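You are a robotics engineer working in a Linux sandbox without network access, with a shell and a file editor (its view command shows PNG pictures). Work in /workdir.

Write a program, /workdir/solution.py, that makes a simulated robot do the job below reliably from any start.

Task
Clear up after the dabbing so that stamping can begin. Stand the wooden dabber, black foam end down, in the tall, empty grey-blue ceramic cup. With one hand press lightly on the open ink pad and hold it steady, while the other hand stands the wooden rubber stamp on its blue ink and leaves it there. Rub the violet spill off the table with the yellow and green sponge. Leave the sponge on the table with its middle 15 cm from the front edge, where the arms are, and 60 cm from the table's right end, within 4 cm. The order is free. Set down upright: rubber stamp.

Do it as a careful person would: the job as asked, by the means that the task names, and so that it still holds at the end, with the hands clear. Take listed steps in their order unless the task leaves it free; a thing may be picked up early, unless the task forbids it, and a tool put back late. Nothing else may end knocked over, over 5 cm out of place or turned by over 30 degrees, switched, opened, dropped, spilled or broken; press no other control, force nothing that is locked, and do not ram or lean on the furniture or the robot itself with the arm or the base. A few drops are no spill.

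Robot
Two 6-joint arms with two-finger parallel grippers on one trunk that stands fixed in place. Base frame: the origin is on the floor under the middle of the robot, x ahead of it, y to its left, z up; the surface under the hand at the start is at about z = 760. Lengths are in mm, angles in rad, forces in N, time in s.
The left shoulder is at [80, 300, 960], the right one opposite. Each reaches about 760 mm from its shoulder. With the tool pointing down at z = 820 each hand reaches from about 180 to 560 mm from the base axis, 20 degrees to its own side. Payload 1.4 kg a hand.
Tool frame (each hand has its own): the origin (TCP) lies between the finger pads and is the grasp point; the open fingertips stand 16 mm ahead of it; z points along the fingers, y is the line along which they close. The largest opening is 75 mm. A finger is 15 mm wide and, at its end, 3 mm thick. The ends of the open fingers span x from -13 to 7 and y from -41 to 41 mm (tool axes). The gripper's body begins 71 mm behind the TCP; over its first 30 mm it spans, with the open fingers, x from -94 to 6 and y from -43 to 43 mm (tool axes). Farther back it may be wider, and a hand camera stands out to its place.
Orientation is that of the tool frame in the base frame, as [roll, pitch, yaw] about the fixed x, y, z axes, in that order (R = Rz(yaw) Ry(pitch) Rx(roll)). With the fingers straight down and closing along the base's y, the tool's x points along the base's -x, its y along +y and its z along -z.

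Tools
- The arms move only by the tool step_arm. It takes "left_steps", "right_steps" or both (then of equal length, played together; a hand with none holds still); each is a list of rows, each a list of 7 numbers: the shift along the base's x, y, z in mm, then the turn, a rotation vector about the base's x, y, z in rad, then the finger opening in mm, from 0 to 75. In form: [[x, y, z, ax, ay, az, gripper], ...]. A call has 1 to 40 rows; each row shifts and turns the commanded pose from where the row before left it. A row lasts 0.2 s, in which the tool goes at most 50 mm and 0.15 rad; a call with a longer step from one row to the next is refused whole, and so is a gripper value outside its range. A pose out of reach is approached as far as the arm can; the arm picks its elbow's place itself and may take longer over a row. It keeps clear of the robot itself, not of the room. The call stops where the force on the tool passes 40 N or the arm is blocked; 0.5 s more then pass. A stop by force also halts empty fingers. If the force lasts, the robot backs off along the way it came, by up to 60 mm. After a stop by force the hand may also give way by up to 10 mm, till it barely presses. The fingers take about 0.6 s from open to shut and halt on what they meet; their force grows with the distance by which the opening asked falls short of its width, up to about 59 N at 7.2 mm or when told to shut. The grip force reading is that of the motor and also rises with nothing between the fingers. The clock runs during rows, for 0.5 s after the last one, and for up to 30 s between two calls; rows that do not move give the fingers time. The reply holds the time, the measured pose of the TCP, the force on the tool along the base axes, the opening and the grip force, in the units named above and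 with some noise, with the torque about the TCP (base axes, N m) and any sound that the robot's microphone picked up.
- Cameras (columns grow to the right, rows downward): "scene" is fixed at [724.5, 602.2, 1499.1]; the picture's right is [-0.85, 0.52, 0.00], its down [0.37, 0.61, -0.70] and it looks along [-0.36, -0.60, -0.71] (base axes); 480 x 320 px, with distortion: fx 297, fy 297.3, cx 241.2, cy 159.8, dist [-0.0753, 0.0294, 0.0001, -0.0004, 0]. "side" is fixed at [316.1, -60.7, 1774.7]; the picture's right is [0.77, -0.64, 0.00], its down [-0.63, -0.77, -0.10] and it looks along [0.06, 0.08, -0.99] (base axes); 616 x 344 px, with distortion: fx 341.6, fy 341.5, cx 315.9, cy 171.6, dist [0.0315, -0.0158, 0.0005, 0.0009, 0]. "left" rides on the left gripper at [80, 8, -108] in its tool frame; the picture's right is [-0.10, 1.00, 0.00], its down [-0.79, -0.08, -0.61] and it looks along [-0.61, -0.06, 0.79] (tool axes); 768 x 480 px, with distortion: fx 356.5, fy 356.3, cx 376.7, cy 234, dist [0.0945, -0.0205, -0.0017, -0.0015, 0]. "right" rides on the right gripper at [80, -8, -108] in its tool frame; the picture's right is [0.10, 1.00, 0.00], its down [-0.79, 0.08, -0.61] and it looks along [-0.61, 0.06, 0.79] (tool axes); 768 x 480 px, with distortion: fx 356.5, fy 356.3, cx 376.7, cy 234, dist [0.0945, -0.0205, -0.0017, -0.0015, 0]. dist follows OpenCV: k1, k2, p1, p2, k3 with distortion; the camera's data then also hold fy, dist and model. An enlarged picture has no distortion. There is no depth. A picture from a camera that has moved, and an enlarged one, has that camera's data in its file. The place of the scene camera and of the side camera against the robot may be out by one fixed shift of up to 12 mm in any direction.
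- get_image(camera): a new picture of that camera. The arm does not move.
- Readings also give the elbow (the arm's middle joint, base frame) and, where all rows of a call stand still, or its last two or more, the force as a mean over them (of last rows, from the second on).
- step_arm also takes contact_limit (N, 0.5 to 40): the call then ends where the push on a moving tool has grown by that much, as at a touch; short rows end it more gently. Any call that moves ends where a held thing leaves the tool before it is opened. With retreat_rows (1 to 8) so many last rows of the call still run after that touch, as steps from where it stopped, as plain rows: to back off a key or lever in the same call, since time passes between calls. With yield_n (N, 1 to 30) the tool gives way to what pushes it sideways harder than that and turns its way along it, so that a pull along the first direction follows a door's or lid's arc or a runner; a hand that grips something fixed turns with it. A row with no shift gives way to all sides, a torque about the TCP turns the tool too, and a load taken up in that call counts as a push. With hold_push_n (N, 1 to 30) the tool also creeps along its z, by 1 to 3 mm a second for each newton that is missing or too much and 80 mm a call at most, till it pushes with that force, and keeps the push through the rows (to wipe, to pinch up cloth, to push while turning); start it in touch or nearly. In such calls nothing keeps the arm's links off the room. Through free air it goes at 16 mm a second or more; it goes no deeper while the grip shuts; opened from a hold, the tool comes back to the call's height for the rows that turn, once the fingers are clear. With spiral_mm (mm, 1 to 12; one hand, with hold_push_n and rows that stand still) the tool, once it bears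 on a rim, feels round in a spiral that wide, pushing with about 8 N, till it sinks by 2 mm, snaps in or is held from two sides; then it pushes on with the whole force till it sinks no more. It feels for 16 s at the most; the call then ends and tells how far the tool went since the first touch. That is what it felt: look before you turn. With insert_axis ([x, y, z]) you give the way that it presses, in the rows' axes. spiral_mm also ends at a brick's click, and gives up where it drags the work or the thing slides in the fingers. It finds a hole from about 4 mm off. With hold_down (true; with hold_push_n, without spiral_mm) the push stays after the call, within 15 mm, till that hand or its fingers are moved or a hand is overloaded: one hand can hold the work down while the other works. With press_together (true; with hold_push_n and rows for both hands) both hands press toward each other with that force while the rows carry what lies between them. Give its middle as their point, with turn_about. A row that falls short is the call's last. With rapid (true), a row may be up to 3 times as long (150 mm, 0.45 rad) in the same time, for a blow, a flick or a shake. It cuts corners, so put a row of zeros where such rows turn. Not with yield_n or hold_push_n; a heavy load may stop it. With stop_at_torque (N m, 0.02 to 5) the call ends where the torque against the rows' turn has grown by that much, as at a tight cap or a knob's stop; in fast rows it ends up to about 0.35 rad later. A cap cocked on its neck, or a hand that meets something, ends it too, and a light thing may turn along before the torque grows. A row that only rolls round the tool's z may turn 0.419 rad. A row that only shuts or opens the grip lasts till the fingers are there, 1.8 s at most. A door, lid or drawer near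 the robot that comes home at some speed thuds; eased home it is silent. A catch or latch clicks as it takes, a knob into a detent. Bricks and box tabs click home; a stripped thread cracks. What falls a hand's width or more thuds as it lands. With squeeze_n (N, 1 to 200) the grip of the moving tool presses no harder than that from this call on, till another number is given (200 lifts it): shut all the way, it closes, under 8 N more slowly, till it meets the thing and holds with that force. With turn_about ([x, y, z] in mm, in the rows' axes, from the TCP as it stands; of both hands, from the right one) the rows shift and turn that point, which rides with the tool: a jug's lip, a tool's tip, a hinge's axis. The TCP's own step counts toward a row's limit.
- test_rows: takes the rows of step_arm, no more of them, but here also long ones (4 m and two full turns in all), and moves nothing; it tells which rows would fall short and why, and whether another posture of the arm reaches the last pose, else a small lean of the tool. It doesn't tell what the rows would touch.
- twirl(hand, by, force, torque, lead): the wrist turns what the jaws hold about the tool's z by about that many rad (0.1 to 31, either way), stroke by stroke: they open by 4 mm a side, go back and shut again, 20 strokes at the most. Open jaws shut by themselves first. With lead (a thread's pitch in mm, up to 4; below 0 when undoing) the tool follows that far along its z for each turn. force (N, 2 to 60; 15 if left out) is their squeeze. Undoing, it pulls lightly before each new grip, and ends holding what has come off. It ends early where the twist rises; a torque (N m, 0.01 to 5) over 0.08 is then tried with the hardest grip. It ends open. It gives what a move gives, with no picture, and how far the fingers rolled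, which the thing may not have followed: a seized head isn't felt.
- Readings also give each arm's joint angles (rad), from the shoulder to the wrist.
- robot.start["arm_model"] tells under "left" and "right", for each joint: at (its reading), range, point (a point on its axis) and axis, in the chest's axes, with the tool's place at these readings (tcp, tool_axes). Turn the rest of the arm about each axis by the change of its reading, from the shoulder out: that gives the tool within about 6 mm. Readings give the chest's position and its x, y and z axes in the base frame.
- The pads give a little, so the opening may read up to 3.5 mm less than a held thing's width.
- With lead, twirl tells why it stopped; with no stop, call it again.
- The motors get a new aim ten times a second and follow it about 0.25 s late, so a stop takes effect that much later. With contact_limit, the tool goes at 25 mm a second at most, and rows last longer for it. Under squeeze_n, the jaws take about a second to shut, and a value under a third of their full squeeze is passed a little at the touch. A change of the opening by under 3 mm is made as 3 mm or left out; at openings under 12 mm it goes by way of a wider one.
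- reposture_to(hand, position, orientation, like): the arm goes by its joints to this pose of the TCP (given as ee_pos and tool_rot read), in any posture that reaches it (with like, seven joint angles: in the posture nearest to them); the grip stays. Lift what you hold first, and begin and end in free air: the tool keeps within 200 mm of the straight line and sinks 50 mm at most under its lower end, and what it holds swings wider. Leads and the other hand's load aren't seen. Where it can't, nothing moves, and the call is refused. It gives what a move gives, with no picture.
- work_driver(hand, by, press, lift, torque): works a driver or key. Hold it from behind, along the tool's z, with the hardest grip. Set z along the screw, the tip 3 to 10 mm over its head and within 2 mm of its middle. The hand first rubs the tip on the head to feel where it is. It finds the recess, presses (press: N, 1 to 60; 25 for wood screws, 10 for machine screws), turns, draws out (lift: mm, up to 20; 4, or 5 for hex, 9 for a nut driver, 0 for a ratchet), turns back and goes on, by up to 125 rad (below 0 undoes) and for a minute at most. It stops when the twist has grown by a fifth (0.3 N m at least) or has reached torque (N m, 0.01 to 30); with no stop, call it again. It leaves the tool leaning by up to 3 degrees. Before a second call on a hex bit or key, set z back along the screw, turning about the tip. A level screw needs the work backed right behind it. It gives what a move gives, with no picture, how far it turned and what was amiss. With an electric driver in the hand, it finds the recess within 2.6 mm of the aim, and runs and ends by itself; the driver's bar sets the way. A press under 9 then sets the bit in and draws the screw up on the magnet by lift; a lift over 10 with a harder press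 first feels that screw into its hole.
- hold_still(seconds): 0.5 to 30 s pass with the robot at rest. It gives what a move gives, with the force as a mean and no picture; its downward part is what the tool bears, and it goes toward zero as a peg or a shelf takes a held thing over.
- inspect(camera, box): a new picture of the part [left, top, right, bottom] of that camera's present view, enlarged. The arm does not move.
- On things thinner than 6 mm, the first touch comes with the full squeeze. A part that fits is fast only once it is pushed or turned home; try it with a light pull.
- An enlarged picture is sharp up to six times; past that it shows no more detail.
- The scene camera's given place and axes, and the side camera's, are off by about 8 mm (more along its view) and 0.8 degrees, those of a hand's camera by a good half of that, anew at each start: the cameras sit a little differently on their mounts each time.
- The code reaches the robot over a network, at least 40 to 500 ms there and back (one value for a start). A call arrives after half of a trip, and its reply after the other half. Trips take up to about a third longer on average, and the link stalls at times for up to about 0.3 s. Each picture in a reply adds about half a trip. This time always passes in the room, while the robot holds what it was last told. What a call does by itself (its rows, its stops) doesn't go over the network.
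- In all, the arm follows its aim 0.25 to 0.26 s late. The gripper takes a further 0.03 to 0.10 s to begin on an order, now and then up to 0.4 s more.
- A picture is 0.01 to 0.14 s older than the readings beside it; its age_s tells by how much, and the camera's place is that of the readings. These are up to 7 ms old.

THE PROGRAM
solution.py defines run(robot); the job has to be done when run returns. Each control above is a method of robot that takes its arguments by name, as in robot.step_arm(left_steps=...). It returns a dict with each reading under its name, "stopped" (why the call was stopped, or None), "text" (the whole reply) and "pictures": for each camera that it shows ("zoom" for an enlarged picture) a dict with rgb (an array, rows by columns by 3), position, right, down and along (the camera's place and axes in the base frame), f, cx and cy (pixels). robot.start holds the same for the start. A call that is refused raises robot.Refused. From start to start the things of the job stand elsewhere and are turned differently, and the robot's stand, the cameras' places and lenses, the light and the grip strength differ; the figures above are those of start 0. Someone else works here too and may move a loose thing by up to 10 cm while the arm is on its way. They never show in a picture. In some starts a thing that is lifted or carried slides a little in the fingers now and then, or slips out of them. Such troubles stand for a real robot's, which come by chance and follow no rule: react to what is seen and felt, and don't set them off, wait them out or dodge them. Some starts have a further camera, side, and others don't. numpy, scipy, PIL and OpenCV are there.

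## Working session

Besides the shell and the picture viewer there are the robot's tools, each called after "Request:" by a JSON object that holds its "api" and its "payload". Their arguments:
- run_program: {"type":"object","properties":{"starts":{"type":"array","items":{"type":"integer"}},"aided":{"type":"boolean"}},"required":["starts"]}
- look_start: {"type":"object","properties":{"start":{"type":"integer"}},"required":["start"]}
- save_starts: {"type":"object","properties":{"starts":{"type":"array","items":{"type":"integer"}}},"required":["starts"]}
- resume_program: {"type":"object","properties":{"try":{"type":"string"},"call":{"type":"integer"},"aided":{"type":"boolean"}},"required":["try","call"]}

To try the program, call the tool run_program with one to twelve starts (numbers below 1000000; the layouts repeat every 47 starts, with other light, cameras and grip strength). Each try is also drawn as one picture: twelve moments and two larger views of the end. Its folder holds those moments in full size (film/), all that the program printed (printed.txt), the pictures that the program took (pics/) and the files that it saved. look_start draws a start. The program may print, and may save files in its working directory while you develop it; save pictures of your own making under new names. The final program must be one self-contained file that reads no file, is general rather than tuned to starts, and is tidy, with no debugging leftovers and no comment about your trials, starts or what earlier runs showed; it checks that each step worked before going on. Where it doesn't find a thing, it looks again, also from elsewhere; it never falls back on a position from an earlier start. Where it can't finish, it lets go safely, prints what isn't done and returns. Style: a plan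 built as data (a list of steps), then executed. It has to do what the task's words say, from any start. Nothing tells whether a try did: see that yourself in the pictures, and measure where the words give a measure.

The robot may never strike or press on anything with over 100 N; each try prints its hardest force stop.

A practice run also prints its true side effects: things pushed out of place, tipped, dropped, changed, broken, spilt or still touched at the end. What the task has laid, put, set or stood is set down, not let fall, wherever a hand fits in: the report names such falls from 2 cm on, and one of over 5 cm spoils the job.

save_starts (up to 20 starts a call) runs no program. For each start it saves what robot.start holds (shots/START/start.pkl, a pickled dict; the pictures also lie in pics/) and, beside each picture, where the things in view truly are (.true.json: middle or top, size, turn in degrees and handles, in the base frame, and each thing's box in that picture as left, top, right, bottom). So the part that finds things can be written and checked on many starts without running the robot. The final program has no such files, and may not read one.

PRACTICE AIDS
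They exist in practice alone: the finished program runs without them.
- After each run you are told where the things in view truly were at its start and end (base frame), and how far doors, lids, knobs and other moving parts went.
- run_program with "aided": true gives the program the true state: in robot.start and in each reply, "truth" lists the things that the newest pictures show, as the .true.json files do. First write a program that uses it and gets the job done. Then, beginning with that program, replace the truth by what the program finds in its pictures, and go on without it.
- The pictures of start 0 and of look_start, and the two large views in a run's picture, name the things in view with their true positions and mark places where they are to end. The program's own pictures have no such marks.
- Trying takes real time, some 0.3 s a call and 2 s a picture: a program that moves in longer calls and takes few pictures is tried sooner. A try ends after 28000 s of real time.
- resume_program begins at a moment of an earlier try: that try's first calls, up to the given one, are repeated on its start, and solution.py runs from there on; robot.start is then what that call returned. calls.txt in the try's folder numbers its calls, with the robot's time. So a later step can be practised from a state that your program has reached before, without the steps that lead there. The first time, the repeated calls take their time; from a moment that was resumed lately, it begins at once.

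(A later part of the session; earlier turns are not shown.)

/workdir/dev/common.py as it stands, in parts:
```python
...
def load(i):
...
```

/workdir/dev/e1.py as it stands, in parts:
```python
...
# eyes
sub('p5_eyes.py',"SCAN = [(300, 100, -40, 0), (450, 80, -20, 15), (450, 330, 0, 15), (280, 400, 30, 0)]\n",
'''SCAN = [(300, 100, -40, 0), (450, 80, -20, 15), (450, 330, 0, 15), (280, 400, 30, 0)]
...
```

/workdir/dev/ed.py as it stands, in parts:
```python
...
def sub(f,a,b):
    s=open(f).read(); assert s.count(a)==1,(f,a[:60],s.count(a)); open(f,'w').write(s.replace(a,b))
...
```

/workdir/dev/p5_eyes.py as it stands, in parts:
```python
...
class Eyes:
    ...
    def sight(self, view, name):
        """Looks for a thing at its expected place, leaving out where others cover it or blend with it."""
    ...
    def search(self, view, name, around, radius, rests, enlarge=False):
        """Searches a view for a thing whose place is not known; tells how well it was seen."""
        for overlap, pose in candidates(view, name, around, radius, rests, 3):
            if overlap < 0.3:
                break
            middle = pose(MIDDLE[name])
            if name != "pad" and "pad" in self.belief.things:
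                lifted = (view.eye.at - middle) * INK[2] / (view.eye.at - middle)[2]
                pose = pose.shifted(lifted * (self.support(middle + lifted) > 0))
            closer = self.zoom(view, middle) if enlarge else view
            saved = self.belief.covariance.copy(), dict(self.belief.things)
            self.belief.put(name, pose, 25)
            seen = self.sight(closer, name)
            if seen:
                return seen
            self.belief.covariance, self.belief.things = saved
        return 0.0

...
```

```bash
cd /workdir/dev; cat p3_find.py p3b_table.py; cat ed.py
```

```text
from p2_arm import *


# ---------------------------------------------------------------- finding things in a picture

def resting(name, turn):
    """The pose of a thing that lies on a level plane through the origin, turned so."""
    points = np.vstack([points for _, points in SHAPES[name]]) @ turn.T
    return Pose(-np.append((points.min(0) + points.max(0))[:2] / 2, points[:, 2].min()), turn)


# The ways in which each thing can rest, upright first, each with the turn after which it looks the same.
RESTS = {
    "dabber": [(Pose(np.zeros(3)), 0), (resting("dabber", spin([0, rad(96), 0])), 2 * np.pi)],
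    "stamp": [(Pose(np.zeros(3)), np.pi), (resting("stamp", spin([rad(90), 0, 0])), 2 * np.pi),
              (resting("stamp", spin([0, rad(109), 0])), 2 * np.pi)],
    "cup": [(Pose(np.zeros(3)), 0)],
    "pad": [(Pose(np.zeros(3)), 2 * np.pi)],
    "sponge": [(Pose(np.zeros(3)), np.pi), (resting("sponge", spin([np.pi, 0, 0])), np.pi)],
}
MIDDLE = {name: middle_of(parts) for name, parts in SHAPES.items()}


def candidates(view, name, around, radius, rests, count):
    """The likeliest places of a thing on the table near a point: (overlap, pose)."""
    step = max(35.0, 0.13 * norm(view.eye.at - around))
    reach = np.arange(-(radius // step), radius // step + 1) * step
    seeds = np.array([around + [x, y, 0] for x in reach for y in reach if np.hypot(x, y) <= radius])
    pixels = view.project(seeds + 30 * UP)
    found = []
    for seed in seeds[((pixels > -25) & (pixels < view.size + 25)).all(1)]:
        for rest, period in rests:
            for yaw in np.arange(0, period + 0.01, rad(24)):
                score, pose = slide_shape(view, SHAPES[name], on_table(seed, yaw) * rest, 0.8 * step * view.scale(seed))
                middle = view.ground(view.project(pose(MIDDLE[name])), rest(MIDDLE[name])[2])[0]
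                found.append((score, pose.shifted(middle - pose(MIDDLE[name])), middle))
    best = []
    for score, pose, middle in sorted(found, key=lambda item: -item[0]):
        if len(best) < count and all(norm(middle - other(MIDDLE[name])) > 30 or pose.turn[2] @ other.turn[2] < 0.9
                                     for _, other in best):
            best.append((score, pose))
    return best


class Belief:
    """Where the things stand and how far each camera is off, with their joint covariance: a Kalman filter.

    A camera is off by a shift and a turn. For a hand these change from pose to pose, and come on top of
    what the lasting offsets of its six joints bring about.
    """

    FIXED_ERROR = np.array([11.0] * 3 + [0.014] * 3)
    HAND_ERROR = np.array([2.5] * 3 + [0.009] * 3 + [0.022, 0.03, 0.036, 0.048, 0.048, 0.032])

    def __init__(self):
        cameras = dict(left=self.HAND_ERROR, right=self.HAND_ERROR, scene=self.FIXED_ERROR, side=self.FIXED_ERROR)
        sizes = {**cameras, **dict.fromkeys(SHAPES, np.ones(3))}
        ends = np.cumsum([len(size) for size in sizes.values()])
        self.slot = {name: np.arange(end - len(sizes[name]), end) for name, end in zip(sizes, ends)}
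        self.covariance = np.diag(np.concatenate(list(sizes.values())) ** 2)
        self.error = {camera: np.zeros(len(size)) for camera, size in cameras.items()}
        self.things, self.lost = {}, set(SHAPES)
        for hand in SIDE:
            # The offsets all but cancel at the fingertips in the middle of the arm's range.
            effect = np.zeros((3, len(self.covariance)))
            effect[:, self.slot[hand][6:]] = leverage(hand, Pose([430, 250 * SIDE[hand], 820], aimed(0, 0)))[:3]
            shared = effect @ self.covariance
            self.covariance -= shared.T @ np.linalg.solve(shared @ effect.T + 16 * np.eye(3), shared)

    def middle(self, name):
        return self.things[name](MIDDLE[name])

    def doubt(self, name):
        return np.sqrt(self.covariance.diagonal()[self.slot[name][:2]].sum())

    def as_true(self, camera, poses):
        """The true poses of a fixed camera or of a hand's tool, from those that are read."""
        error = self.error[camera]
        poses = nudged(camera, poses, error[6:]) if camera in SIDE else poses
        return Pose(poses.at + error[:3], spin(error[3:6]) @ poses.turn)

    def as_read(self, hand, tools):
        error = self.error[hand]
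        return nudged(hand, Pose(tools.at - error[:3], spin(-error[3:6]) @ tools.turn), -error[6:])

    def correct(self, view):
        view.eye = self.as_true(view.camera, view.carrier) * view.mount

    def loosen(self, name, keep, size):
        """Keeps only a share of what is known about a camera or thing whose errors have that size."""
        slot = self.slot[name]
        self.covariance[slot] *= keep[:, None]
        self.covariance[:, slot] *= keep
        self.covariance[slot, slot] += (1 - keep ** 2) * size ** 2

    def moved(self, hand, amount):
        keep = np.repeat([0.5, 0.998], 6) ** amount
        self.loosen(hand, keep, self.HAND_ERROR)
        self.error[hand] = self.error[hand] * keep

    def put(self, name, pose, doubt):
        self.things[name] = pose
        self.loosen(name, np.zeros(3), np.array([doubt, doubt, min(doubt / 60, 0.3)]))

    def lose(self, name, pose):
        """A thing has fallen from that pose, to somewhere below it."""
        self.put(name, on_table(pose(MIDDLE[name])), 80)
        self.lost.add(name)

    def effect(self, view, point):
        """How the errors of a view's camera shift and turn what it shows at a point."""
        effect = np.zeros((6, len(self.covariance)))
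        swing = -np.eye(6)
        swing[:3, 3:] = np.cross(np.eye(3), point - view.carrier.at)
        effect[:, self.slot[view.camera][:6]] = swing
        if view.camera in SIDE:
            effect[:, self.slot[view.camera][6:]] = swing @ leverage(view.camera, view.carrier)
        return effect

    def variance(self, view, point, way):
        """How unsure a view leaves the place of a point on the table, along a way."""
        ray = point - view.eye.at
        effect = (way - UP * (way @ ray) / ray[2]) @ self.effect(view, point)[:3]
        return effect @ self.covariance @ effect + (norm(ray) / ray[2] / view.scale(point)) ** 2

    def sight(self, view, name):
        """Looks for a thing where it is expected; if it is there, takes that in and tells how well it was seen."""
        parts, pose, middle = SHAPES[name], self.things[name], self.middle(name)
        self.correct(view)
        effect = self.effect(view, middle)
        effect[:, self.slot[name]] = np.eye(6)[:, [0, 1, 5]]
        along = np.append(middle - view.eye.at, np.zeros(3)) * 0.015
        inexact = np.diag([0.8] * 3 + [0.06 if name == "cup" else 0.02] * 3) ** 2 + np.outer(along, along)
        expected = effect @ self.covariance @ effect.T + inexact
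        span = 2 * np.sqrt(expected.diagonal()[:3].sum()) * view.scale(middle)
        start = slide_shape(view, parts, pose, span)[1].at - pose.at
        change, left, fitted = fit_outline(view, parts, pose, expected, start)
        score, shown = agreement(view, parts, fitted)
        self.last = (name, score, shown, change @ np.linalg.solve(expected, change), change, fitted)
        if score < (0.45 if name == "cup" else 0.55) or shown < 0.3 or change @ np.linalg.solve(expected, change) > 30:
            return 0.0
        gain = np.linalg.solve(expected, effect @ self.covariance).T
        self.covariance = self.covariance - gain @ (expected - left) @ gain.T
        change = gain @ change
        self.error = {camera: error + change[self.slot[camera]] for camera, error in self.error.items()}
        for other, pose in self.things.items():
            x, y, yaw = change[self.slot[other]]
            self.things[other] = pose.swung(UP * yaw, self.middle(other)).shifted([x, y, 0])
        self.correct(view)
        self.lost.discard(name)
        return score * shown
from p3_find import *


# ---------------------------------------------------------------- the table and the spill

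def patch(frame, xs, ys):
    """A grid of points on the table, along the axes of a pose."""
    x, y = np.meshgrid(xs, ys, indexing="ij")
    return frame(np.stack([x, y, np.zeros(x.shape)], -1))


def overhead(view, image, points):
    """What a view's image holds at points on the table, and which of them it shows."""
    pixels = view.project(points)
    ahead = (points - view.eye.at) @ view.eye.turn[:, 2] > 0.45 * norm(points - view.eye.at, axis=-1)
    return view.sample(image, pixels), ahead & (view.sample(view.open, pixels) > 0.99)


def find_edge(views, frame, across, along, turns):
    """Finds where the light table top gives way to the darker floor.

    Tries lines near the frame's y axis, with the table toward its x. Gives the length of edge seen
    and a frame on the best line.
    """
    best = (0.0, frame)
    step = across[1] - across[0]
    for turn in turns:
        tried = frame.swung(UP * turn, frame.at)
        points, length = patch(tried, across, along), 0.0
        for view in views:
            light, seen = overhead(view, view.light, points)
            inner, outer = np.minimum(light[4:-2], light[6:]), np.maximum(light[2:-4], light[:-6])
            clear = ramp(inner, 0.72, 0.88) * ramp(light[4:-2] - light[2:-4], 0.02, 0.09) * ramp(inner - outer, 0.0, 0.07)
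            clear *= 0.4 + 0.6 * ramp(outer, 0.4, 0.6)
            length = length + (clear * (seen[6:] & seen[:-6])).sum(1) * (along[1] - along[0])
        length = np.convolve(length, [0.3, 0.4, 0.3], "same")
        if length.max() > best[0]:
            best = (length.max(), tried * Pose([across[3] + step * np.argmax(length), 0, 0]))
    return best


def find_stains(view, area):
    """Which points of a 2 mm grid on the table are violet, which are darker than their surroundings, and which are seen."""
    violet, seen = overhead(view, view.colour("violet"), area)
    light = np.where(seen, overhead(view, view.light, area)[0], 0).astype(np.float32)
    around = cv2.morphologyEx(cv2.blur(light, (3, 3)), cv2.MORPH_CLOSE, np.ones((21, 21), np.uint8))
    sharp = cv2.morphologyEx(light, cv2.MORPH_GRADIENT, np.ones((5, 5), np.uint8)) > 0.15 * around
    seen = cv2.erode(seen.astype(np.uint8), np.ones((5, 5), np.uint8)) > 0
    return (violet > 0.45) & seen, (light < 0.82 * around) & sharp & seen, seen


def find_spill(view, area):
    """The points of a grid on the table that lie in its largest violet blot."""
    violet, seen = overhead(view, view.colour("violet"), area)
    marked = ((violet > 0.45) & seen).astype(np.uint8)
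    count, labels = cv2.connectedComponents(cv2.dilate(marked, np.ones((5, 5), np.uint8)))
    blots = [area[(labels == k) & (marked > 0)] for k in range(1, count)]
    return max(blots, key=len, default=np.zeros((0, 3)))
import os; os.chdir('/workdir/dev')
def sub(f,a,b):
    s=open(f).read(); assert s.count(a)==1,(f,a[:60],s.count(a)); open(f,'w').write(s.replace(a,b))
def between(f,a,b,new):
    """replace from the start of a up to (not including) b"""
    s=open(f).read(); assert s.count(a)==1,(f,a,s.count(a)); i=s.index(a); j=s.index(b,i+len(a)) if b else len(s); open(f,'w').write(s[:i]+new+s[j:])
```

```bash
cd /workdir/dev; for s in 32 22 7; do echo "== $s"; grep -E "NOTE|stopped" ../runs/023_start$s/log.txt | grep -v -E "TRY" | cut -c1-130; done
```

```text
== 32
   0.0 #0 NOTE STEP find the things
   7.1 #15 NOTE STEP stand the dabber in the cup
  29.1 #26 NOTE moved varnish dabber [0. 3. 1.] to [412. 111. 811.] tilt 0
  47.5 #38 NOTE moved varnish dabber [0. 4. 0.] to [657. -49. 816.] tilt 0
  47.5 #38 NOTE moved brush pot [1. 4. 0.] to [651. -55. 807.] tilt 0
  49.4 #39 NOTE moved varnish dabber [-3. -1.  0.] to [654. -50. 816.] tilt 0
  49.4 #39 NOTE moved brush pot [-2. -1.  0.] to [649. -56. 807.] tilt 0
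  51.9 #42 NOTE wood in cup 137.53083356661122
  51.9 #42 NOTE STEP stand the stamp on the held pad
  55.9 #43 NOTE press left -9.0 False False
  55.9 #43 NOTE press right 0.994213515168697 0.5326288259454586 [-55.5 -73.5  25.5]
  72.7 #55 NOTE moved rubber stamp [ 2. -1.  1.] to [531. 195. 800.] tilt 3
  74.2 #57 NOTE press right 1.1879608447250511 0.558259416046855 [-56.1 -74.8  22.9]
  95.5 #68 NOTE pressed [ 0.4  1.  -2.3]
  95.5 #68 NOTE hold -45.47475651139541 -61.24074806545394 15.981380494593964 [0.8, -0.2, 5.9]
 103.1 #71 NOTE SETBACK the stamp cannot be brought to its place as it is held
 134.4 #88 NOTE press left -9.0 False False
 134.4 #88 NOTE press right 1.428367135490301 0.5577136505354638 [-56.  -74.9  22.9]
 151.0 #100 NOTE press right 1.2651353731868542 0.5586140426461361 [-56.1 -74.8  22.9]
 170.2 #109 NOTE pressed [ 0.9  1.5 -0.5]
 170.2 #109 NOTE hold -45.2585040699081 -60.64729358121838 17.63596629940389 [0.0, 0.2, 5.5]
 185.5 #121 NOTE hold -42.60962327674304 -73.60470530931735 16.93152991805198 [-0.3, -0.9, 6.7]
 189.8 #123 NOTE moved rubber stamp [  0.   1. -11.] to [711.  86. 813.] tilt 0
 214.3 #134 NOTE stamp [ 2.   2.2 -0. ] -4.337562742607049
 214.3 #134 NOTE STEP measure the table's right front corner
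 218.0 #137 NOTE front 1242.3426837921143 [385.   -1.9 760. ] 0.6000000000000031
 218.0 #137 NOTE end scene 299.0502822875976 [ 464.1 -833.6  760. ] 8.876197316414197
 218.0 #137 NOTE end side 0.0 [ 463.5 -815.8  760. ] 6.935795996865217
 222.7 #139 NOTE end right 135.44573936462405 [ 464.3 -855.3  760. ] 6.742835172775113
 226.8 #142 NOTE end right 97.28220348358154 [ 464.8 -857.1  760. ] 6.765363688996478
 226.8 #142 NOTE corner (array([ 393.9, -851.9,  760. ]), array([ 537.6, -250.3,  760. ]))
 226.8 #142 NOTE STEP rub the spill off
 230.8 #145 NOTE stains scene [1532, 1332, 46948]
 230.8 #147 NOTE stains side [1580, 1272, 47548]
 235.9 #149 NOTE stains right [1528, 1736, 43332]
 252.4 #159 NOTE rub [1.  0.8 0.2 0.  0.2 0.6 0.1 0.  0.  0.  0.  0.  0.  0.  0.  0.  0.  0.  0.  0.  0.  0.  0.  0.7]
 341.1 #213 NOTE moved sponge [ 0. -1. -2.] to [ 546. -252.  776.] tilt None
 346.1 #217 NOTE stains scene [0, 0, 47428]
 346.1 #219 NOTE stains side [0, 0, 48036]
 351.5 #221 NOTE stains left [0, 0, 41628]
 359.5 #224 NOTE stains right [0, 0, 42368]
 363.5 #225 NOTE left 0 0
 363.5 #225 NOTE STEP leave the sponge at its place
 366.3 #227 NOTE sponge [ 3.5  1.1 16. ] [ 537.6 -250.3  760. ]
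 366.3 #227 NOTE STEP stand the stamp on the held pad
 372.6 #230 NOTE stamp [ 5.2 -0.5  0. ] -3.3662776150614846
== 22
   0.0 #0 NOTE STEP find the things
   7.0 #15 NOTE STEP stand the dabber in the cup
  42.6 #36 NOTE moved varnish dabber [-2.  0.  0.] to [ 509. -132.  816.] tilt 0
  47.3 #40 NOTE wood in cup 144.2927020441633
  47.3 #40 NOTE STEP stand the stamp on the held pad
  50.7 #41 NOTE press left 1.5445795585048758 0.7022900759877109 [-4.7 45.4 16.6]
  50.7 #41 NOTE press right 1.7763809480564496 0.39739993476993196 [-45.1  31.1  10.3]
  64.7 #51 NOTE moved rubber stamp [ 1. -3.  1.] to [444. 297. 800.] tilt 1
  66.2 #53 NOTE press right 1.8098939543802217 0.4157897343092154 [-45.1  31.1  10.3]
  82.3 #60 NOTE pressed [1.7 3.  2. ]
  82.3 #60 NOTE hold -32.29470234060841 42.04804910490765 5.15520699235492 [0.4, 0.3, 5.8]
  96.1 #68 NOTE hold -35.388286689313816 40.88484348324454 4.198857727661448 [0.3, -0.8, 7.0]
 100.3 #70 NOTE moved rubber stamp [1. 2. 0.] to [573.  18. 813.] tilt 0
 124.6 #80 NOTE stamp [ 1.1  1.7 -0. ] 177.85458382808935
 124.6 #80 NOTE STEP measure the table's right front corner
 128.6 #83 NOTE front 1258.6092491149902 [280.  -0. 760.] 3.552713678800501e-15
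 128.6 #83 NOTE end scene 313.3701484680176 [ 351.6 -909.8  760. ] 11.73567642826896
 128.6 #83 NOTE end side 28.96784677505493 [ 369.  -643.3  760. ] 5.22379511756304
 133.5 #85 NOTE end right 130.30323543548585 [ 350.2 -915.3  760. ] 7.268092053697673
 136.5 #87 NOTE end right 110.90201683044432 [ 350.  -917.8  760. ] 7.537308035466605
 136.5 #87 NOTE corner (array([ 280. , -915.4,  760. ]), array([ 430. , -315.4,  760. ]))
 136.5 #87 NOTE STEP rub the spill off
 140.7 #90 NOTE stains scene [5400, 2580, 40172]
 140.7 #92 NOTE stains side [5400, 1424, 43832]
 145.3 #94 NOTE stains right [5392, 1616, 34292]
 163.5 #103 NOTE rub [0.  0.  0.  0.  0.  0.  0.  0.  0.  0.  0.  0.  0.  0.  0.  0.  0.  0.  0.  0.4 0.7 1.  0.  0. ]
 227.6 #135 NOTE moved varnish dabber [4. 1. 0.] to [ 512. -131.  816.] tilt 0
 227.6 #135 NOTE moved brush pot [5. 1. 0.] to [ 515. -133.  807.] tilt 0
 255.4 #153 NOTE moved sponge [-1.  0. -4.] to [ 443. -311.  776.] tilt None
 257.5 #154 NOTE moved sponge [-4.  0.  0.] to [ 439. -311.  776.] tilt None
 262.9 #158 NOTE stains scene [0, 0, 43520]
 262.9 #160 NOTE stains side [0, 0, 46076]
 267.2 #162 NOTE stains left [0, 0, 41868]
 273.8 #165 NOTE stains right [0, 0, 35764]
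 277.0 #166 NOTE left 0 0
 277.0 #166 NOTE STEP leave the sponge at its place
 279.0 #168 NOTE sponge [-2.7  0.4 16. ] [ 430.  -315.4  760. ]
 279.0 #168 NOTE STEP stand the stamp on the held pad
 284.9 #171 NOTE stamp [ 1.1  2.7 -0. ] 178.05422880210136
== 7
   0.0 #0 NOTE STEP find the things
   7.0 #15 NOTE STEP stand the dabber in the cup
  53.7 #44 NOTE moved varnish dabber [-2.  0.  0.] to [607. -90. 816.] tilt 0
  53.7 #44 NOTE moved brush pot [-2.  0.  0.] to [604. -90. 807.] tilt 0
  57.3 #48 NOTE wood in cup 160.3296231427529
  57.3 #48 NOTE STEP stand the stamp on the held pad
  61.0 #49 NOTE press left 0.837398155636208 0.6463945171357679 [41.7 43.1 15. ]
  61.0 #49 NOTE press right 1.1824953407306573 0.4273898679335808 [-8.1 62.4 10.3]
 113.5 #85 NOTE moved rubber stamp [ 2. -2.  1.] to [595. 184. 800.] tilt 2
 115.7 #87 NOTE press right 1.775716312453518 0.4899107115192508 [-5.  49.  13.9]
 132.6 #94 NOTE moved ink pad [3. 1. 0.] to [655.  42. 768.] tilt 0
 132.6 #94 NOTE pressed [ 4.1  4.1 -0. ]
 132.6 #94 NOTE hold 5.288102370965802 32.87998877936445 3.779265658872532 [-0.9, -0.5, 6.2]
 153.3 #104 NOTE hold 6.194327019750546 35.80987313236017 3.2376248020294724 [-0.6, 0.0, 6.9]
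 180.0 #116 NOTE stamp [-1.6 -3.6  0. ] 179.5885493196985
 180.0 #116 NOTE STEP measure the table's right front corner
 183.6 #119 NOTE front 1499.8600311279297 [393.   -0.1 760. ] -0.3999999999999968
 183.6 #119 NOTE end scene 245.5396408081055 [ 457.1 -850.8  760. ] 10.859409380430636
 183.6 #119 NOTE end side 53.425927734375 [ 452.7 -747.   760. ] 6.1171765395068265
 188.0 #121 NOTE end right 130.47971992492674 [ 457.2 -853.3  760. ] 6.962307663290126
 190.1 #123 NOTE end right 172.57238845825194 [ 457.6 -861.1  760. ] 10.870279937088725
 190.1 #123 NOTE corner (array([ 387., -854.,  760.]), array([ 541.2, -255.1,  760. ]))
 190.1 #123 NOTE STEP rub the spill off
 194.5 #126 NOTE stains scene [1532, 2228, 42336]
 194.5 #128 NOTE stains side [1548, 1908, 45488]
 199.5 #130 NOTE stains right [1672, 1448, 37716]
 218.0 #141 NOTE moved sponge [ 6. -1.  2.] to [ 508. -311.  778.] tilt None
 218.0 #141   r 5 [0. 0. 0.] -> [ 505.4 -312.4  781. ] F [0.3 0.3 1.4] w 25.5 14.9 {'squeeze_n': 35} stopped in row 5 (right hand)
 219.7 #143 NOTE rub [0.8 0.7 0.6 0.1 0.  0.1 0.1 0.  0.  0.  0.  0.  0.  0.  0.  0.  0.  0.  0.  0.  0.  0.1 0.7 0.8]
 254.8 #162 NOTE moved varnish dabber [2. 1. 0.] to [610. -89. 816.] tilt 0
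 254.8 #162 NOTE moved brush pot [3. 1. 0.] to [607. -89. 807.] tilt 0
 271.4 #173 NOTE moved brush pot [2. 1. 0.] to [609. -88. 807.] tilt 0
 304.4 #195 NOTE moved sponge [ 0. -1. -2.] to [ 551. -255.  776.] tilt None
 309.2 #199 NOTE stains scene [0, 28, 42224]
 309.2 #201 NOTE stains side [0, 820, 45824]
 314.3 #203 NOTE stains left [0, 68, 37480]
 322.2 #206 NOTE stains right [0, 40, 37088]
 326.3 #207 NOTE left 0 0
 326.3 #207 NOTE STEP leave the sponge at its place
 329.2 #209 NOTE sponge [ 9.5 -0.7 16. ] [ 541.2 -255.1  760. ]
 329.2 #209 NOTE STEP stand the stamp on the held pad
 336.0 #212 NOTE stamp [-0.3 -3.   0. ] 179.20554304130079
```

```bash
cd /workdir/dev; cp -r . /tmp/b20 2>/dev/null; mkdir -p bak/b20; cp p*.py bak/b20/; python3 - <<'E'
from ed import *
sub('p5_eyes.py','''            saved = self.belief.covariance.copy(), dict(self.belief.things)
            self.belief.put(name, pose, 25)
            seen = self.sight(closer, name)
            if seen:
                return seen
            self.belief.covariance, self.belief.things = saved
''','''            covariance, things = self.belief.covariance.copy(), dict(self.belief.things)
            self.belief.put(name, pose, 25)
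            seen = self.sight(closer, name)
            if seen:
                return seen
            self.belief.covariance = covariance
            self.belief.things.clear()
            self.belief.things.update(things)
''')
E
grep -E "^ *[0-9.]+ #(5[3-9]|6[0-9]|7[01]) " ../runs/023_start32/log.txt | cut -c1-220
```

```text
  69.0 #53   l 1 [ 3.  -0.3  3.7] -> [525.  188.7 825.9] F [-5.   2.2  1.4] w 66.0 0.1   
  69.9 #54   l 1 [-0.  -1.2  2. ] -> [525.3 187.7 826.8] F [-2.4  1.7  0.6] w 66.0 0.1   
  72.7 #55 NOTE moved rubber stamp [ 2. -1.  1.] to [531. 195. 800.] tilt 3
  72.7 #55   l 5 [0. 0. 0.] -> [526.  187.8 827.5] F [-2.2  1.7  0.9] w 30.0 34.2 {'squeeze_n': 35}  
  74.2 #56   l 4 [-0.3  0.2 39.1] -> [522.7 189.5 856.4] F [ 0.5 -0.7 -3.7] w 30.0 34.5   
  74.2 #57 look 10 left None 0.00 cam [ 1.9  1.3 -0.4] [ 0.5  2.3 -2.7  4.5  1.9  0.5] load 0.89 at [50.8  2.6 33.6] axis [-85.   -5.  -52.4] err [-3.9  6.1  1.1]
  74.2 #57 NOTE press right 1.1879608447250511 0.558259416046855 [-56.1 -74.8  22.9]
  77.3 #58   l 9 [  4.  198.4  68.7] -> [529.  383.2 924.6] F [ 3.4 -0.7 -2.3] w 30.0 34.7   
  82.3 #59   r 21 [367.2 429.  -58.5] -> [624.2  98.9 917.1] F [-7.  -6.4  1.3] w 0.0 0.0   
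  82.3 #60     sight right pad OK [0.97, 0.7, 1.92] [ 0.2 -1.7  4.9] err [-1.6  5.1  0. ] tilt 0
  82.3 #60 look 11 right pad 0.68 cam [ 0.4  0.4 -0.9] [-0.5  0.7 -0.3  0.9  0.5  2.3] 
  84.2 #61   r 3 [ 10.9 -20.2 -95.7] -> [636.   81.4 829.2] F [-2.5 -1.4  3.7] w 0.0 0.0   
  85.1 #62   r 1 [-0.9 -2.7 -7.8] -> [636.9  79.9 826.9] F [1.9 2.4 1.9] w 0.0 0.1   
  86.1 #63   r 1 [-1.8 -1.2 -5.5] -> [635.5  79.  820.6] F [0.7 0.1 1.7] w 0.0 0.2   
  86.1 #64     sight right pad OK [0.82, 0.69, 1.47] [-0.7 -2.8 -0.2] err [-2.   4.7  0. ] tilt 0
  86.1 #64 look 12 right None 0.00 cam [ 0.6  1.4 -0.7] [-0.4  0.7 -0.5  1.1  0.5  2.4] 
  86.1 #64     sight right pad OK [0.82, 0.69, 0.13] [-0.3 -0.3  0.1] err [-2.1  4.6  0. ] tilt 0
  87.9 #65   r 3 [  3.1   0.2 -17.9] -> [635.4  78.9 797. ] F [-8.1 -5.9  3.2] w 0.0 0.1   
  88.8 #66   r 1 [3.2 0.3 5.7] -> [637.8  78.  800. ] F [-8.  -5.1  2.8] w 0.0 0.0   
  89.8 #67   r 1 [0.8 1.2 2.7] -> [638.5  79.1 802.1] F [-2.  -2.4  2.1] w 0.0 0.0   
  95.5 #68   r 25 [0. 0. 0.] -> [634.9  77.4 788.6] F [ 0.8 -0.2  5.9] w 0.0 0.0 {'hold_push_n': 3.0, 'insert_axis': [-0.3063347975287774, -0.20348318709743513, -0.929921278599255], 'hold_down': True}  
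  95.5 #68 NOTE pressed [ 0.4  1.  -2.3]
  95.5 #68 NOTE hold -45.47475651139541 -61.24074806545394 15.981380494593964 [0.8, -0.2, 5.9]
 102.1 #69   l 29 [  34.2 -283.2   -1.3] -> [564.5 105.4 937.1] F [0.9 0.3 0.4] w 29.9 33.4   
 103.1 #70   l 1 [ -0.8  -4.6 -12. ] -> [564.1 101.4 928.2] F [-0.7  0.2  0.4] w 29.9 33.1   
 103.1 #71     sight left pad OK [0.82, 0.9, 1.53] [ 5.8 -1.7  3.5] err [-2.   4.3  0. ] tilt 0
 103.1 #71 look 13 left pad 0.74 cam [ 0.4  0.6 -0.3] [ 0.3  2.4 -2.8  5.   2.   0.1] load 0.94 at [49.2  4.4 39. ] axis [-82.1  -7.4 -56.6] err [-4.   2.9 -4.6]
 103.1 #71 NOTE SETBACK the stamp cannot be brought to its place as it is held
```

View /workdir/runs/023_start32/film.png

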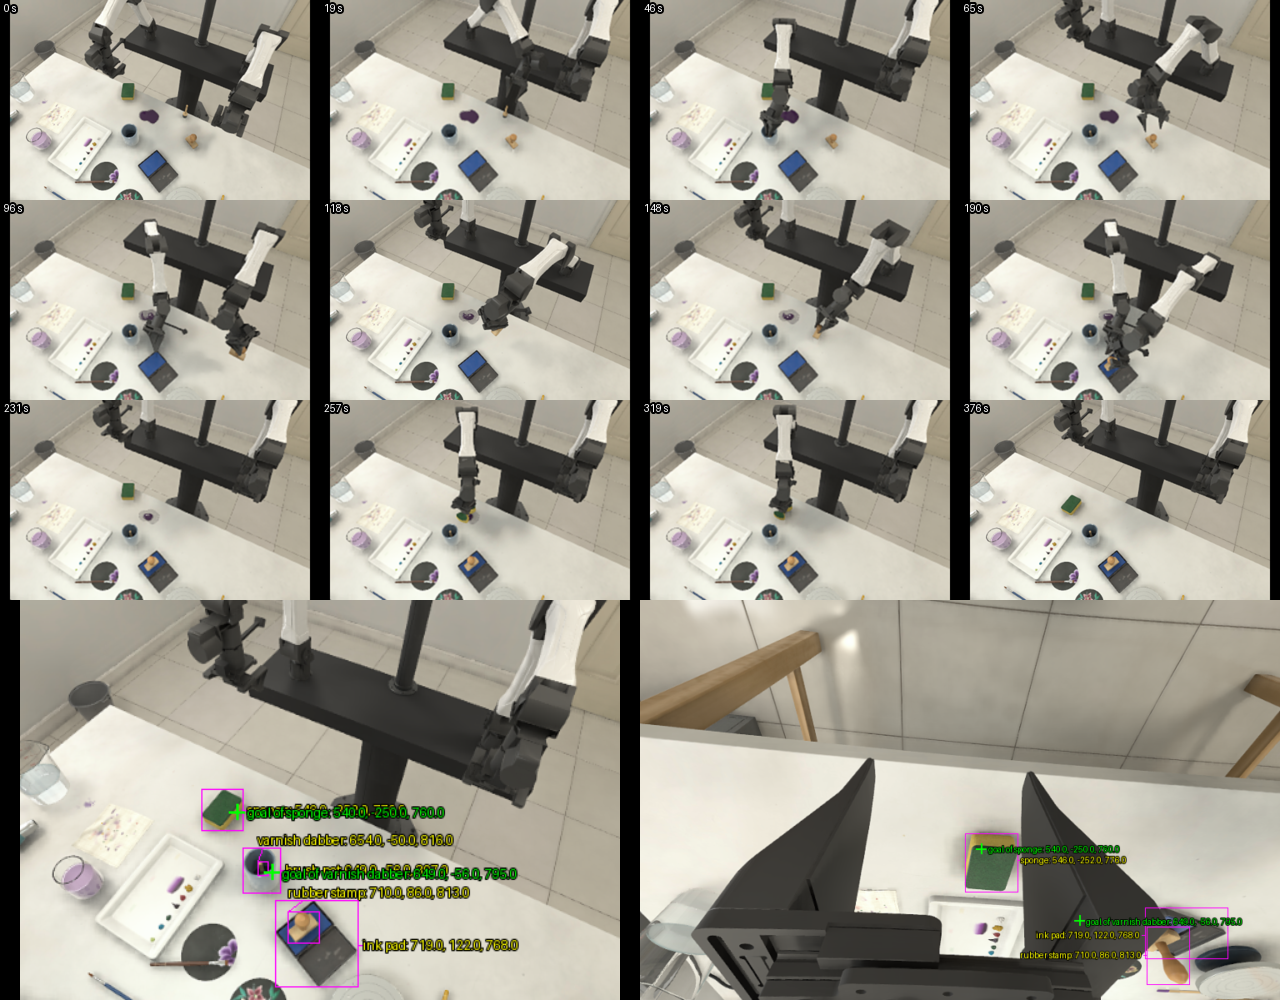

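```bash
cd /workdir/dev; grep -E "^ *[0-9.]+ #(11[3-9]|12[0-5]) " ../runs/023_start32/log.txt | cut -c1-220; echo; grep -h -B3 -A3 "'hold_push_n': 1.5" ../runs/023_start{7,22,12,32}/log.txt | grep -v sight| cut -c1-150 | head -90
```

```text
 177.8 #113   l 10 [134.4 -42.1 -24.7] -> [700.4  80.8 900.2] F [-11.8   2.2   0.4] w 29.9 34.4   
 177.8 #114     sight left cup OK [0.52, 0.86, 1.24] [-3.9  1.4 -1.8] err [1.3 1.9 0.5] tilt 0
 177.8 #114 look 22 left None 0.00 cam [ 1.6 -0.4  0.5] [ 0.3  2.4 -3.   5.6  2.2 -0.5] load 0.91 at [54.9 -3.8 36. ] axis [-83.4   4.9 -54.9] err [-3.4  8.2 -1.7]
 177.8 #114     sight left pad NO [0.0, 0.0, 3.82] [ 4.9  2.1 -1.2] err [-6.2  5.6  0. ] tilt 0
 177.8 #115     sight scene pad OK [0.92, 0.84, 1.12] [ 3.1 -0.9 -1.8] err [-3.5  5.1  0. ] tilt 0
 180.2 #116   l 1 [7.1 3.  2.4] -> [708.6  84.1 901.1] F [-18.6   3.8  -0.3] w 29.9 34.2   
 181.5 #117   l 3 [ -1.   -0.3 -24.4] -> [709.3  83.2 883.2] F [-4.8  0.9  1.4] w 29.9 34.1   
 182.6 #118   l 1 [-1.7  0.6 -6.5] -> [706.9  83.7 872.3] F [11.  -2.4 -0.7] w 29.9 33.8   
 183.5 #119   l 1 [0.7 0.1 4.4] -> [706.5  84.6 871.5] F [-2.1  0.5 -0.2] w 29.9 34.0   
 184.6 #120   l 1 [ 1.1 -0.8  5.2] -> [707.1  83.5 873.5] F [-10.6   2.4  -1.4] w 29.9 34.2   
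 185.5 #121   l 1 [0.5 0.3 3.2] -> [708.4  84.3 877.8] F [-4.8  1.5 -1. ] w 29.9 33.7   
 185.5 #121 NOTE hold -42.60962327674304 -73.60470530931735 16.93152991805198 [-0.3, -0.9, 6.7]
 187.9 #122   l 8 [0. 0. 0.] -> [711.2  83.4 869.4] F [-0.2  0.2  1.4] w 29.9 34.6 {'hold_push_n': 1.5, 'insert_axis': [-0.0, -0.0, -1.0]}  
 189.8 #123 NOTE moved rubber stamp [  0.   1. -11.] to [711.  86. 813.] tilt 0
 189.8 #123   l 4 [0. 0. 0.] -> [710.9  83.4 865.3] F [ 1.7 -0.7  1.3] w 59.9 0.0   
 191.8 #124   l 6 [-26.7  23.7  42. ] -> [682.5 105.8 891.3] F [ 8.1 -2.9 -2. ] w 59.9 0.1   
 193.0 #125   l 2 [ 1.7  1.3 16. ] -> [684.3 107.5 906.7] F [ 1.7 -1.2 -1.6] w 59.9 0.0   

  43.9 #39   r 1 [-0.3 -0.3  5.2] -> [608.9 -92.5 962. ] F [9.8 1.6 2.1] w 7.8 41.7   
  46.8 #40   r 11 [  -1.     0.  -100.6] -> [610.6 -92.4 875.3] F [0.9 0.3 2.3] w 7.8 41.6   
  47.9 #41   r 2 [ -2.7  -0.1 -13.9] -> [608.  -93.1 859.5] F [-2.8 -0.4  1.2] w 7.8 41.2   
  50.2 #42   r 8 [0. 0. 0.] -> [610.6 -91.8 847.3] F [-2.  -1.   3.4] w 7.8 41.3 {'hold_push_n': 1.5, 'insert_axis': [-0.0, -0.0, -1.0]}  
  51.8 #43   r 4 [0. 0. 0.] -> [610.8 -92.1 843.3] F [-1.2  0.   2.1] w 30.0 0.1   
  53.7 #44 NOTE moved varnish dabber [-2.  0.  0.] to [607. -90. 816.] tilt 0
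  53.7 #44 NOTE moved brush pot [-2.  0.  0.] to [604. -90. 807.] tilt 0
--
  84.8 #67 look 11 left None 0.00 cam [-0.2 -0.1 -0.3] [ 0.3 -0.5  1.1 -1.3 -0.7 -0.1] load 0.85 at [50.5 -2.5 36.7] axis [-80.    4.1 -59.8] err [ 2.
  86.5 #68   l 3 [  0.4   0.5 -28.3] -> [598.9 178.7 852.3] F [-0.2  0.2  1.6] w 29.2 31.0   
  87.6 #69   l 2 [ -3.7  -0.1 -17.3] -> [594.5 179.2 833. ] F [0.5 0.3 1.6] w 29.2 30.8   
  89.9 #70   l 8 [0. 0. 0.] -> [594.6 178.8 817.9] F [0.9 0.  3. ] w 29.2 31.5 {'hold_push_n': 1.5, 'insert_axis': [-0.0, -0.0, -1.0]}  
  91.6 #71   l 4 [0. 0. 0.] -> [593.7 178.8 810.9] F [-3.2  0.4  1.4] w 60.3 0.1   
  93.5 #72   l 6 [-11.5  29.8  46.5] -> [580.7 207.4 842.2] F [ 2.6 -0.1 -0.7] w 60.3 0.1   
  94.5 #73   l 2 [ 1.5  1.2 15.2] -> [580.1 208.6 857.1] F [-2.8 -0.4 -1.6] w 60.3 0.1   
--
 152.0 #103   l 1 [ 0.   2.7 -1.5] -> [690.9  38.5 873.9] F [-8.7  1.5  0.2] w 30.3 32.1   
 153.3 #104   l 3 [ -0.7  -0.4 -27. ] -> [690.8  37.8 849.8] F [-2.7  0.6  1.9] w 30.3 32.1   
 153.3 #104 NOTE hold 6.194327019750546 35.80987313236017 3.2376248020294724 [-0.6, 0.0, 6.9]
 155.6 #105   l 8 [0. 0. 0.] -> [693.5  36.9 835. ] F [ 4.6 -1.5  0.7] w 30.3 31.6 {'hold_push_n': 1.5, 'insert_axis': [-0.0, -0.0, -1.0]}  
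 157.5 #106   l 4 [0. 0. 0.] -> [691.9  36.9 827.7] F [-6.8  1.8  1.8] w 60.3 0.0   
 159.4 #107   l 6 [-26.   22.   42.4] -> [664.3  58.6 851.7] F [ 8.8 -3.1 -1.5] w 60.3 0.0   
 160.5 #108   l 2 [ 1.6  0.3 18.4] -> [666.8  59.  868.4] F [ 7.4 -2.6 -2.2] w 60.3 0.0   
--
 297.5 #191 look 27 right None 0.00 cam [-0.3 -0.3 -0.4] [ 0.3 -0.9  1.3 -2.2 -1.2  1.1] load 0.32 at [21.8 -0.  17. ] axis [-66.4   0.  -74.8] err [-
 299.2 #192   r 3 [ -0.7  -0.1 -25.3] -> [ 547.1 -255.9  803.1] F [-2.3  1.6  2.9] w 25.5 14.0   
 300.1 #193   r 1 [-2.8 -0.2 -6.3] -> [ 544.9 -256.2  797. ] F [-1.   0.1  1. ] w 25.5 13.8   
 302.4 #194   r 8 [0. 0. 0.] -> [ 548.  -255.7  782.1] F [-1.8 -0.4  4.5] w 25.5 15.2 {'hold_push_n': 1.5, 'insert_axis': [-0.0, -0.0, -1.0]}  
 304.4 #195 NOTE moved sponge [ 0. -1. -2.] to [ 551. -255.  776.] tilt None
 304.4 #195   r 4 [0. 0. 0.] -> [ 545.7 -256.4  775.9] F [-1.4  1.3  2.7] w 74.7 0.0   
 306.3 #196   r 6 [-25.5   6.9  52.7] -> [ 519.7 -251.7  820. ] F [ 6.9  1.  -3.2] w 74.7 0.0   
--
  35.1 #32   r 1 [-3.5  1.2 -2.7] -> [ 508.4 -124.9  976.6] F [-5.9 -3.3 -3.1] w 8.0 44.0   
  38.0 #33   r 11 [  -0.4    0.1 -101.6] -> [ 510.5 -123.2  879.7] F [3.3 2.2 1.9] w 8.0 43.1   
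  38.9 #34   r 1 [-2.5 -1.6 -4.7] -> [ 508.7 -124.   876.2] F [-1.1 -0.5  2.2] w 8.0 43.2   
  41.1 #35   r 8 [0. 0. 0.] -> [ 508.3 -124.1  859.6] F [1.7 0.7 3.5] w 8.0 43.7 {'hold_push_n': 1.5, 'insert_axis': [-0.0, -0.0, -1.0]}  
  42.6 #36 NOTE moved varnish dabber [-2.  0.  0.] to [ 509. -132.  816.] tilt 0
  42.6 #36   r 4 [0. 0. 0.] -> [ 506.4 -125.   852.3] F [-4.  -1.4  0.9] w 29.8 0.0   
  44.7 #37   r 7 [-17.6  -0.4  57.6] -> [ 487.8 -128.4  896.2] F [ 0.4  0.7 -1.3] w 29.8 0.0   
--
  95.0 #67   l 3 [  0.3   1.9 -27.5] -> [573.8   4.4 868.2] F [ 3.1 -4.4  1. ] w 28.8 33.7   
  96.1 #68   l 1 [-2.   2.  -4.9] -> [572.    6.9 861. ] F [ 5.3 -6.4  0.2] w 28.8 33.9   
  96.1 #68 NOTE hold -35.388286689313816 40.88484348324454 4.198857727661448 [0.3, -0.8, 7.0]
  98.4 #69   l 8 [0. 0. 0.] -> [572.4   6.1 846.2] F [ 2.6 -4.   2.8] w 28.8 34.0 {'hold_push_n': 1.5, 'insert_axis': [-0.0, -0.0, -1.0]}  
 100.3 #70 NOTE moved rubber stamp [1. 2. 0.] to [573.  18. 813.] tilt 0
 100.3 #70   l 4 [0. 0. 0.] -> [572.8   5.6 842.8] F [-2.3  2.6  1.6] w 59.6 0.1   
 102.2 #71   l 6 [-29.7 -15.2  44.5] -> [543.5  -6.2 869.1] F [ 4.3 -4.5 -2.1] w 59.6 0.1   
--
 249.2 #149   r 1 [-1.5 -2.6 -8.8] -> [ 439.9 -316.4  830.5] F [-5.9 -1.6  0.9] w 26.0 15.2   
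 249.2 #150 look 23 right None 0.00 cam [ 0.2 -0.1 -0.1] [-1.2  1.  -0.6  3.2  1.4 -3.7] load 0.31 at [-8.8  0.  24.6] axis [  9.8  -0.  -99.5] err [-
 250.8 #151   r 3 [  1.6  -0.6 -24.5] -> [ 443.3 -317.3  806.8] F [-1.2  0.9  1.6] w 26.0 15.1   
 253.1 #152   r 8 [0. 0. 0.] -> [ 444.2 -317.6  797.3] F [-0.6  0.4  3.5] w 26.2 15.6 {'hold_push_n': 1.5, 'insert_axis': [-0.0, -0.0, -1.0]}  
 255.4 #153 NOTE moved sponge [-1.  0. -4.] to [ 443. -311.  776.] tilt None
 255.4 #153   r 4 [0. 0. 0.] -> [ 443.5 -317.9  794.3] F [-0.6  0.3  1.2] w 74.4 0.1   
 257.5 #154 NOTE moved sponge [-4.  0.  0.] to [ 439. -311.  776.] tilt None
--
  41.9 #36   r 1 [2.6 0.8 9.4] -> [609.8 -10.  859.9] F [ 7.6  4.3 -1.1] w 7.7 33.6   
  42.7 #37   r 1 [0.1 0.1 3.1] -> [610.1 -10.3 860. ] F [ 0.6 -0.2 -1.2] w 7.7 33.1   
  43.6 #38   r 1 [-0.2  0.4  3. ] -> [610.5  -9.8 860.6] F [ 5.6  3.  -0.7] w 7.7 32.6   
  45.9 #39   r 8 [0. 0. 0.] -> [613.1  -8.5 855.7] F [0.8 1.6 1.7] w 7.7 33.2 {'hold_push_n': 1.5, 'insert_axis': [-0.0, -0.0, -1.0]}  
  47.8 #40 NOTE moved varnish dabber [ 0. -3. -6.] to [613.  -9. 816.] tilt 0
  47.8 #40   r 4 [0. 0. 0.] -> [612.5  -8.9 853. ] F [-1.2  0.1  1.4] w 29.8 0.0   
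  49.7 #41   r 6 [-26.4 -14.4  48.3] -> [587.5 -21.  887.4] F [10.1  5.4 -2. ] w 29.8 0.0   
--
 109.8 #83   l 1 [ 2.6 -0.2  2.3] -> [466.4 174.9 874.4] F [-7.2  3.5 -1.3] w 29.4 32.1   
 111.1 #84   l 3 [  0.9   0.1 -25. ] -> [468.6 173.6 853.5] F [0.3 0.7 2.7] w 29.4 32.4   
 112.0 #85   l 1 [-1.3  1.4 -4.1] -> [468.8 174.  849.1] F [ 0.8 -0.1  2.1] w 29.4 32.4   
 114.3 #86   l 8 [0. 0. 0.] -> [469.4 174.  834.2] F [-1.1  0.8  3.7] w 29.4 31.6 {'hold_push_n': 1.5, 'insert_axis': [-0.0, -0.0, -1.0]}  
 116.0 #87   l 4 [0. 0. 0.] -> [469.5 174.9 830.1] F [-2.4  1.   1.1] w 59.5 0.1   
 117.8 #88   l 6 [-27.3  -3.8  50.5] -> [443.5 170.5 876.4] F [ 2.3 -0.1 -1. ] w 59.5 0.0   
 120.4 #89   l 9 [-180.4  154.8   92.2] -> [260.5 328.8 966.2] F [ 2.3 -1.5 -0.5] w 59.5 0.1   
--
 163.8 #119 look 22 left None 0.00 cam [-0.1  0.3  0.1] [-0.5  0.7 -0.8  1.9  1.5  1.2] load 0.44 at [47.  -0.1 36.2] axis [-79.4   0.2 -60.8] err [-3
 165.6 #120   l 3 [ -0.6   0.1 -23.9] -> [468.7 117.2 840.8] F [-0.4 -1.2  3.8] w 27.5 32.3   
 167.9 #121   l 8 [0. 0. 0.] -> [471.9 115.8 839.3] F [-1.9  0.2  4.4] w 27.5 31.7 {'hold_push_n': 1.5, 'insert_axis': [-0.0, -0.0, -1.0]}  
 169.8 #122   l 4 [0. 0. 0.] -> [470.9 116.6 835.4] F [-0.5 -0.5  1.5] w 60.5 0.0   
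 171.7 #123   l 6 [-32.3   2.4  45. ] -> [439.5 118.9 871.3] F [ 4.5 -1.4 -2.6] w 60.5 0.1   
 174.7 #124   l 11 [-174.5  208.    96.5] -> [259.4 329.  966.2] F [-3.2 -1.4 -3.3] w 60.5 0.1   
--
 246.4 #163   l 1 [-0.8 -1.1  3.7] -> [510.4  56.6 875.7] F [-3.2  2.3 -0.4] w 29.8 32.1   
 247.7 #164   l 3 [ -0.3   0.4 -23.2] -> [513.4  54.  861.8] F [0.7 0.3 1.6] w 29.8 31.6   
 248.8 #165   l 2 [-3.3  3.  -9.3] -> [510.4  56.6 851.6] F [ 1.6 -2.2  1.2] w 29.8 32.0   
 251.1 #166   l 8 [0. 0. 0.] -> [511.7  55.4 835.3] F [-0.8  0.5  3.6] w 29.8 32.0 {'hold_push_n': 1.5, 'insert_axis': [-0.0, -0.0, -1.0]}  
 252.9 #167   l 4 [0. 0. 0.] -> [510.6  54.8 831.7] F [-1.6  1.4  1.6] w 59.8 0.1   
 254.8 #168   l 6 [-29.5   2.   48.6] -> [483.7  56.5 871.8] F [ 4.  -2.2 -1.5] w 59.8 0.0   
 258.4 #169   l 14 [-218.8  270.7   95.5] -> [260.3 328.8 967.6] F [-3.4 -0.4 -2.2] w 59.8 0.0   
--
 310.0 #203   l 1 [ 1.1  4.5 -3.9] -> [666.2 118.5 879.1] F [ 1.1 -0.2  1.3] w 29.4 31.9   
 311.3 #204   l 3 [  0.2  -0.5 -25.1] -> [666.7 117.6 855. ] F [-0.5  0.5  1.3] w 29.4 32.6   
 311.3 #204 NOTE hold 58.83024191196229 -61.696186650647746 14.970665417497912 [0.1, 0.3, 5.7]
```

```bash
cd /workdir/dev; python3 - <<'E'
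import pickle
s=pickle.load(open('/workdir/shots/0/start.pkl','rb'))
for j in s['arm_model']['left']['joints'] if isinstance(s['arm_model']['left'],dict) and 'joints' in s['arm_model']['left'] else s['arm_model']['left']: print(j if isinstance(j,str) else (j['at'],j['range']))
E
cat devsol.py; cat fk; ls /workdir/shots | tr '\n' ' '
```

```text
at
range
point
axis
slides
tcp
tool_axes
import sys; sys.path.insert(0,'/workdir/dev')
import p7_job, traceback
from p7_job import *
import devlog
def run(robot):
    robot=devlog.Spy(robot,globals()); devlog.attach(globals(),robot)
    Job.note=lambda s,*a: (setattr(robot,'job',s),robot.say('NOTE',*a))
    try: p7_job.run(robot)
    except Exception as e:
        robot.say(traceback.format_exc()); print('CRASH',repr(e)[:150],traceback.extract_tb(e.__traceback__)[-1][:3])
#!/bin/bash
export OMP_NUM_THREADS=1 OPENBLAS_NUM_THREADS=1; cd /workdir/dev; python3 fake.py "$@" > fk.out 2>&1; if grep -q Traceback fk.out; then sed -n '/^"""$/,/^"""$/p' fk.out | tail -8; tail -4 fk.out; else cut -c1-230 fk.out; fi
0 1 10 11 12 123412 123413 123414 13 14 15 16 17 18 19 2 20 21 22 23 24 25 26 27 28 29 3 30 31 32 33 34 35 36 37 38 39 4 40 41 42 43 44 45 46 5 5008 5009 5010 5011 6 7 8 9 900 901 902 903 904 905 906 907 999915 
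```

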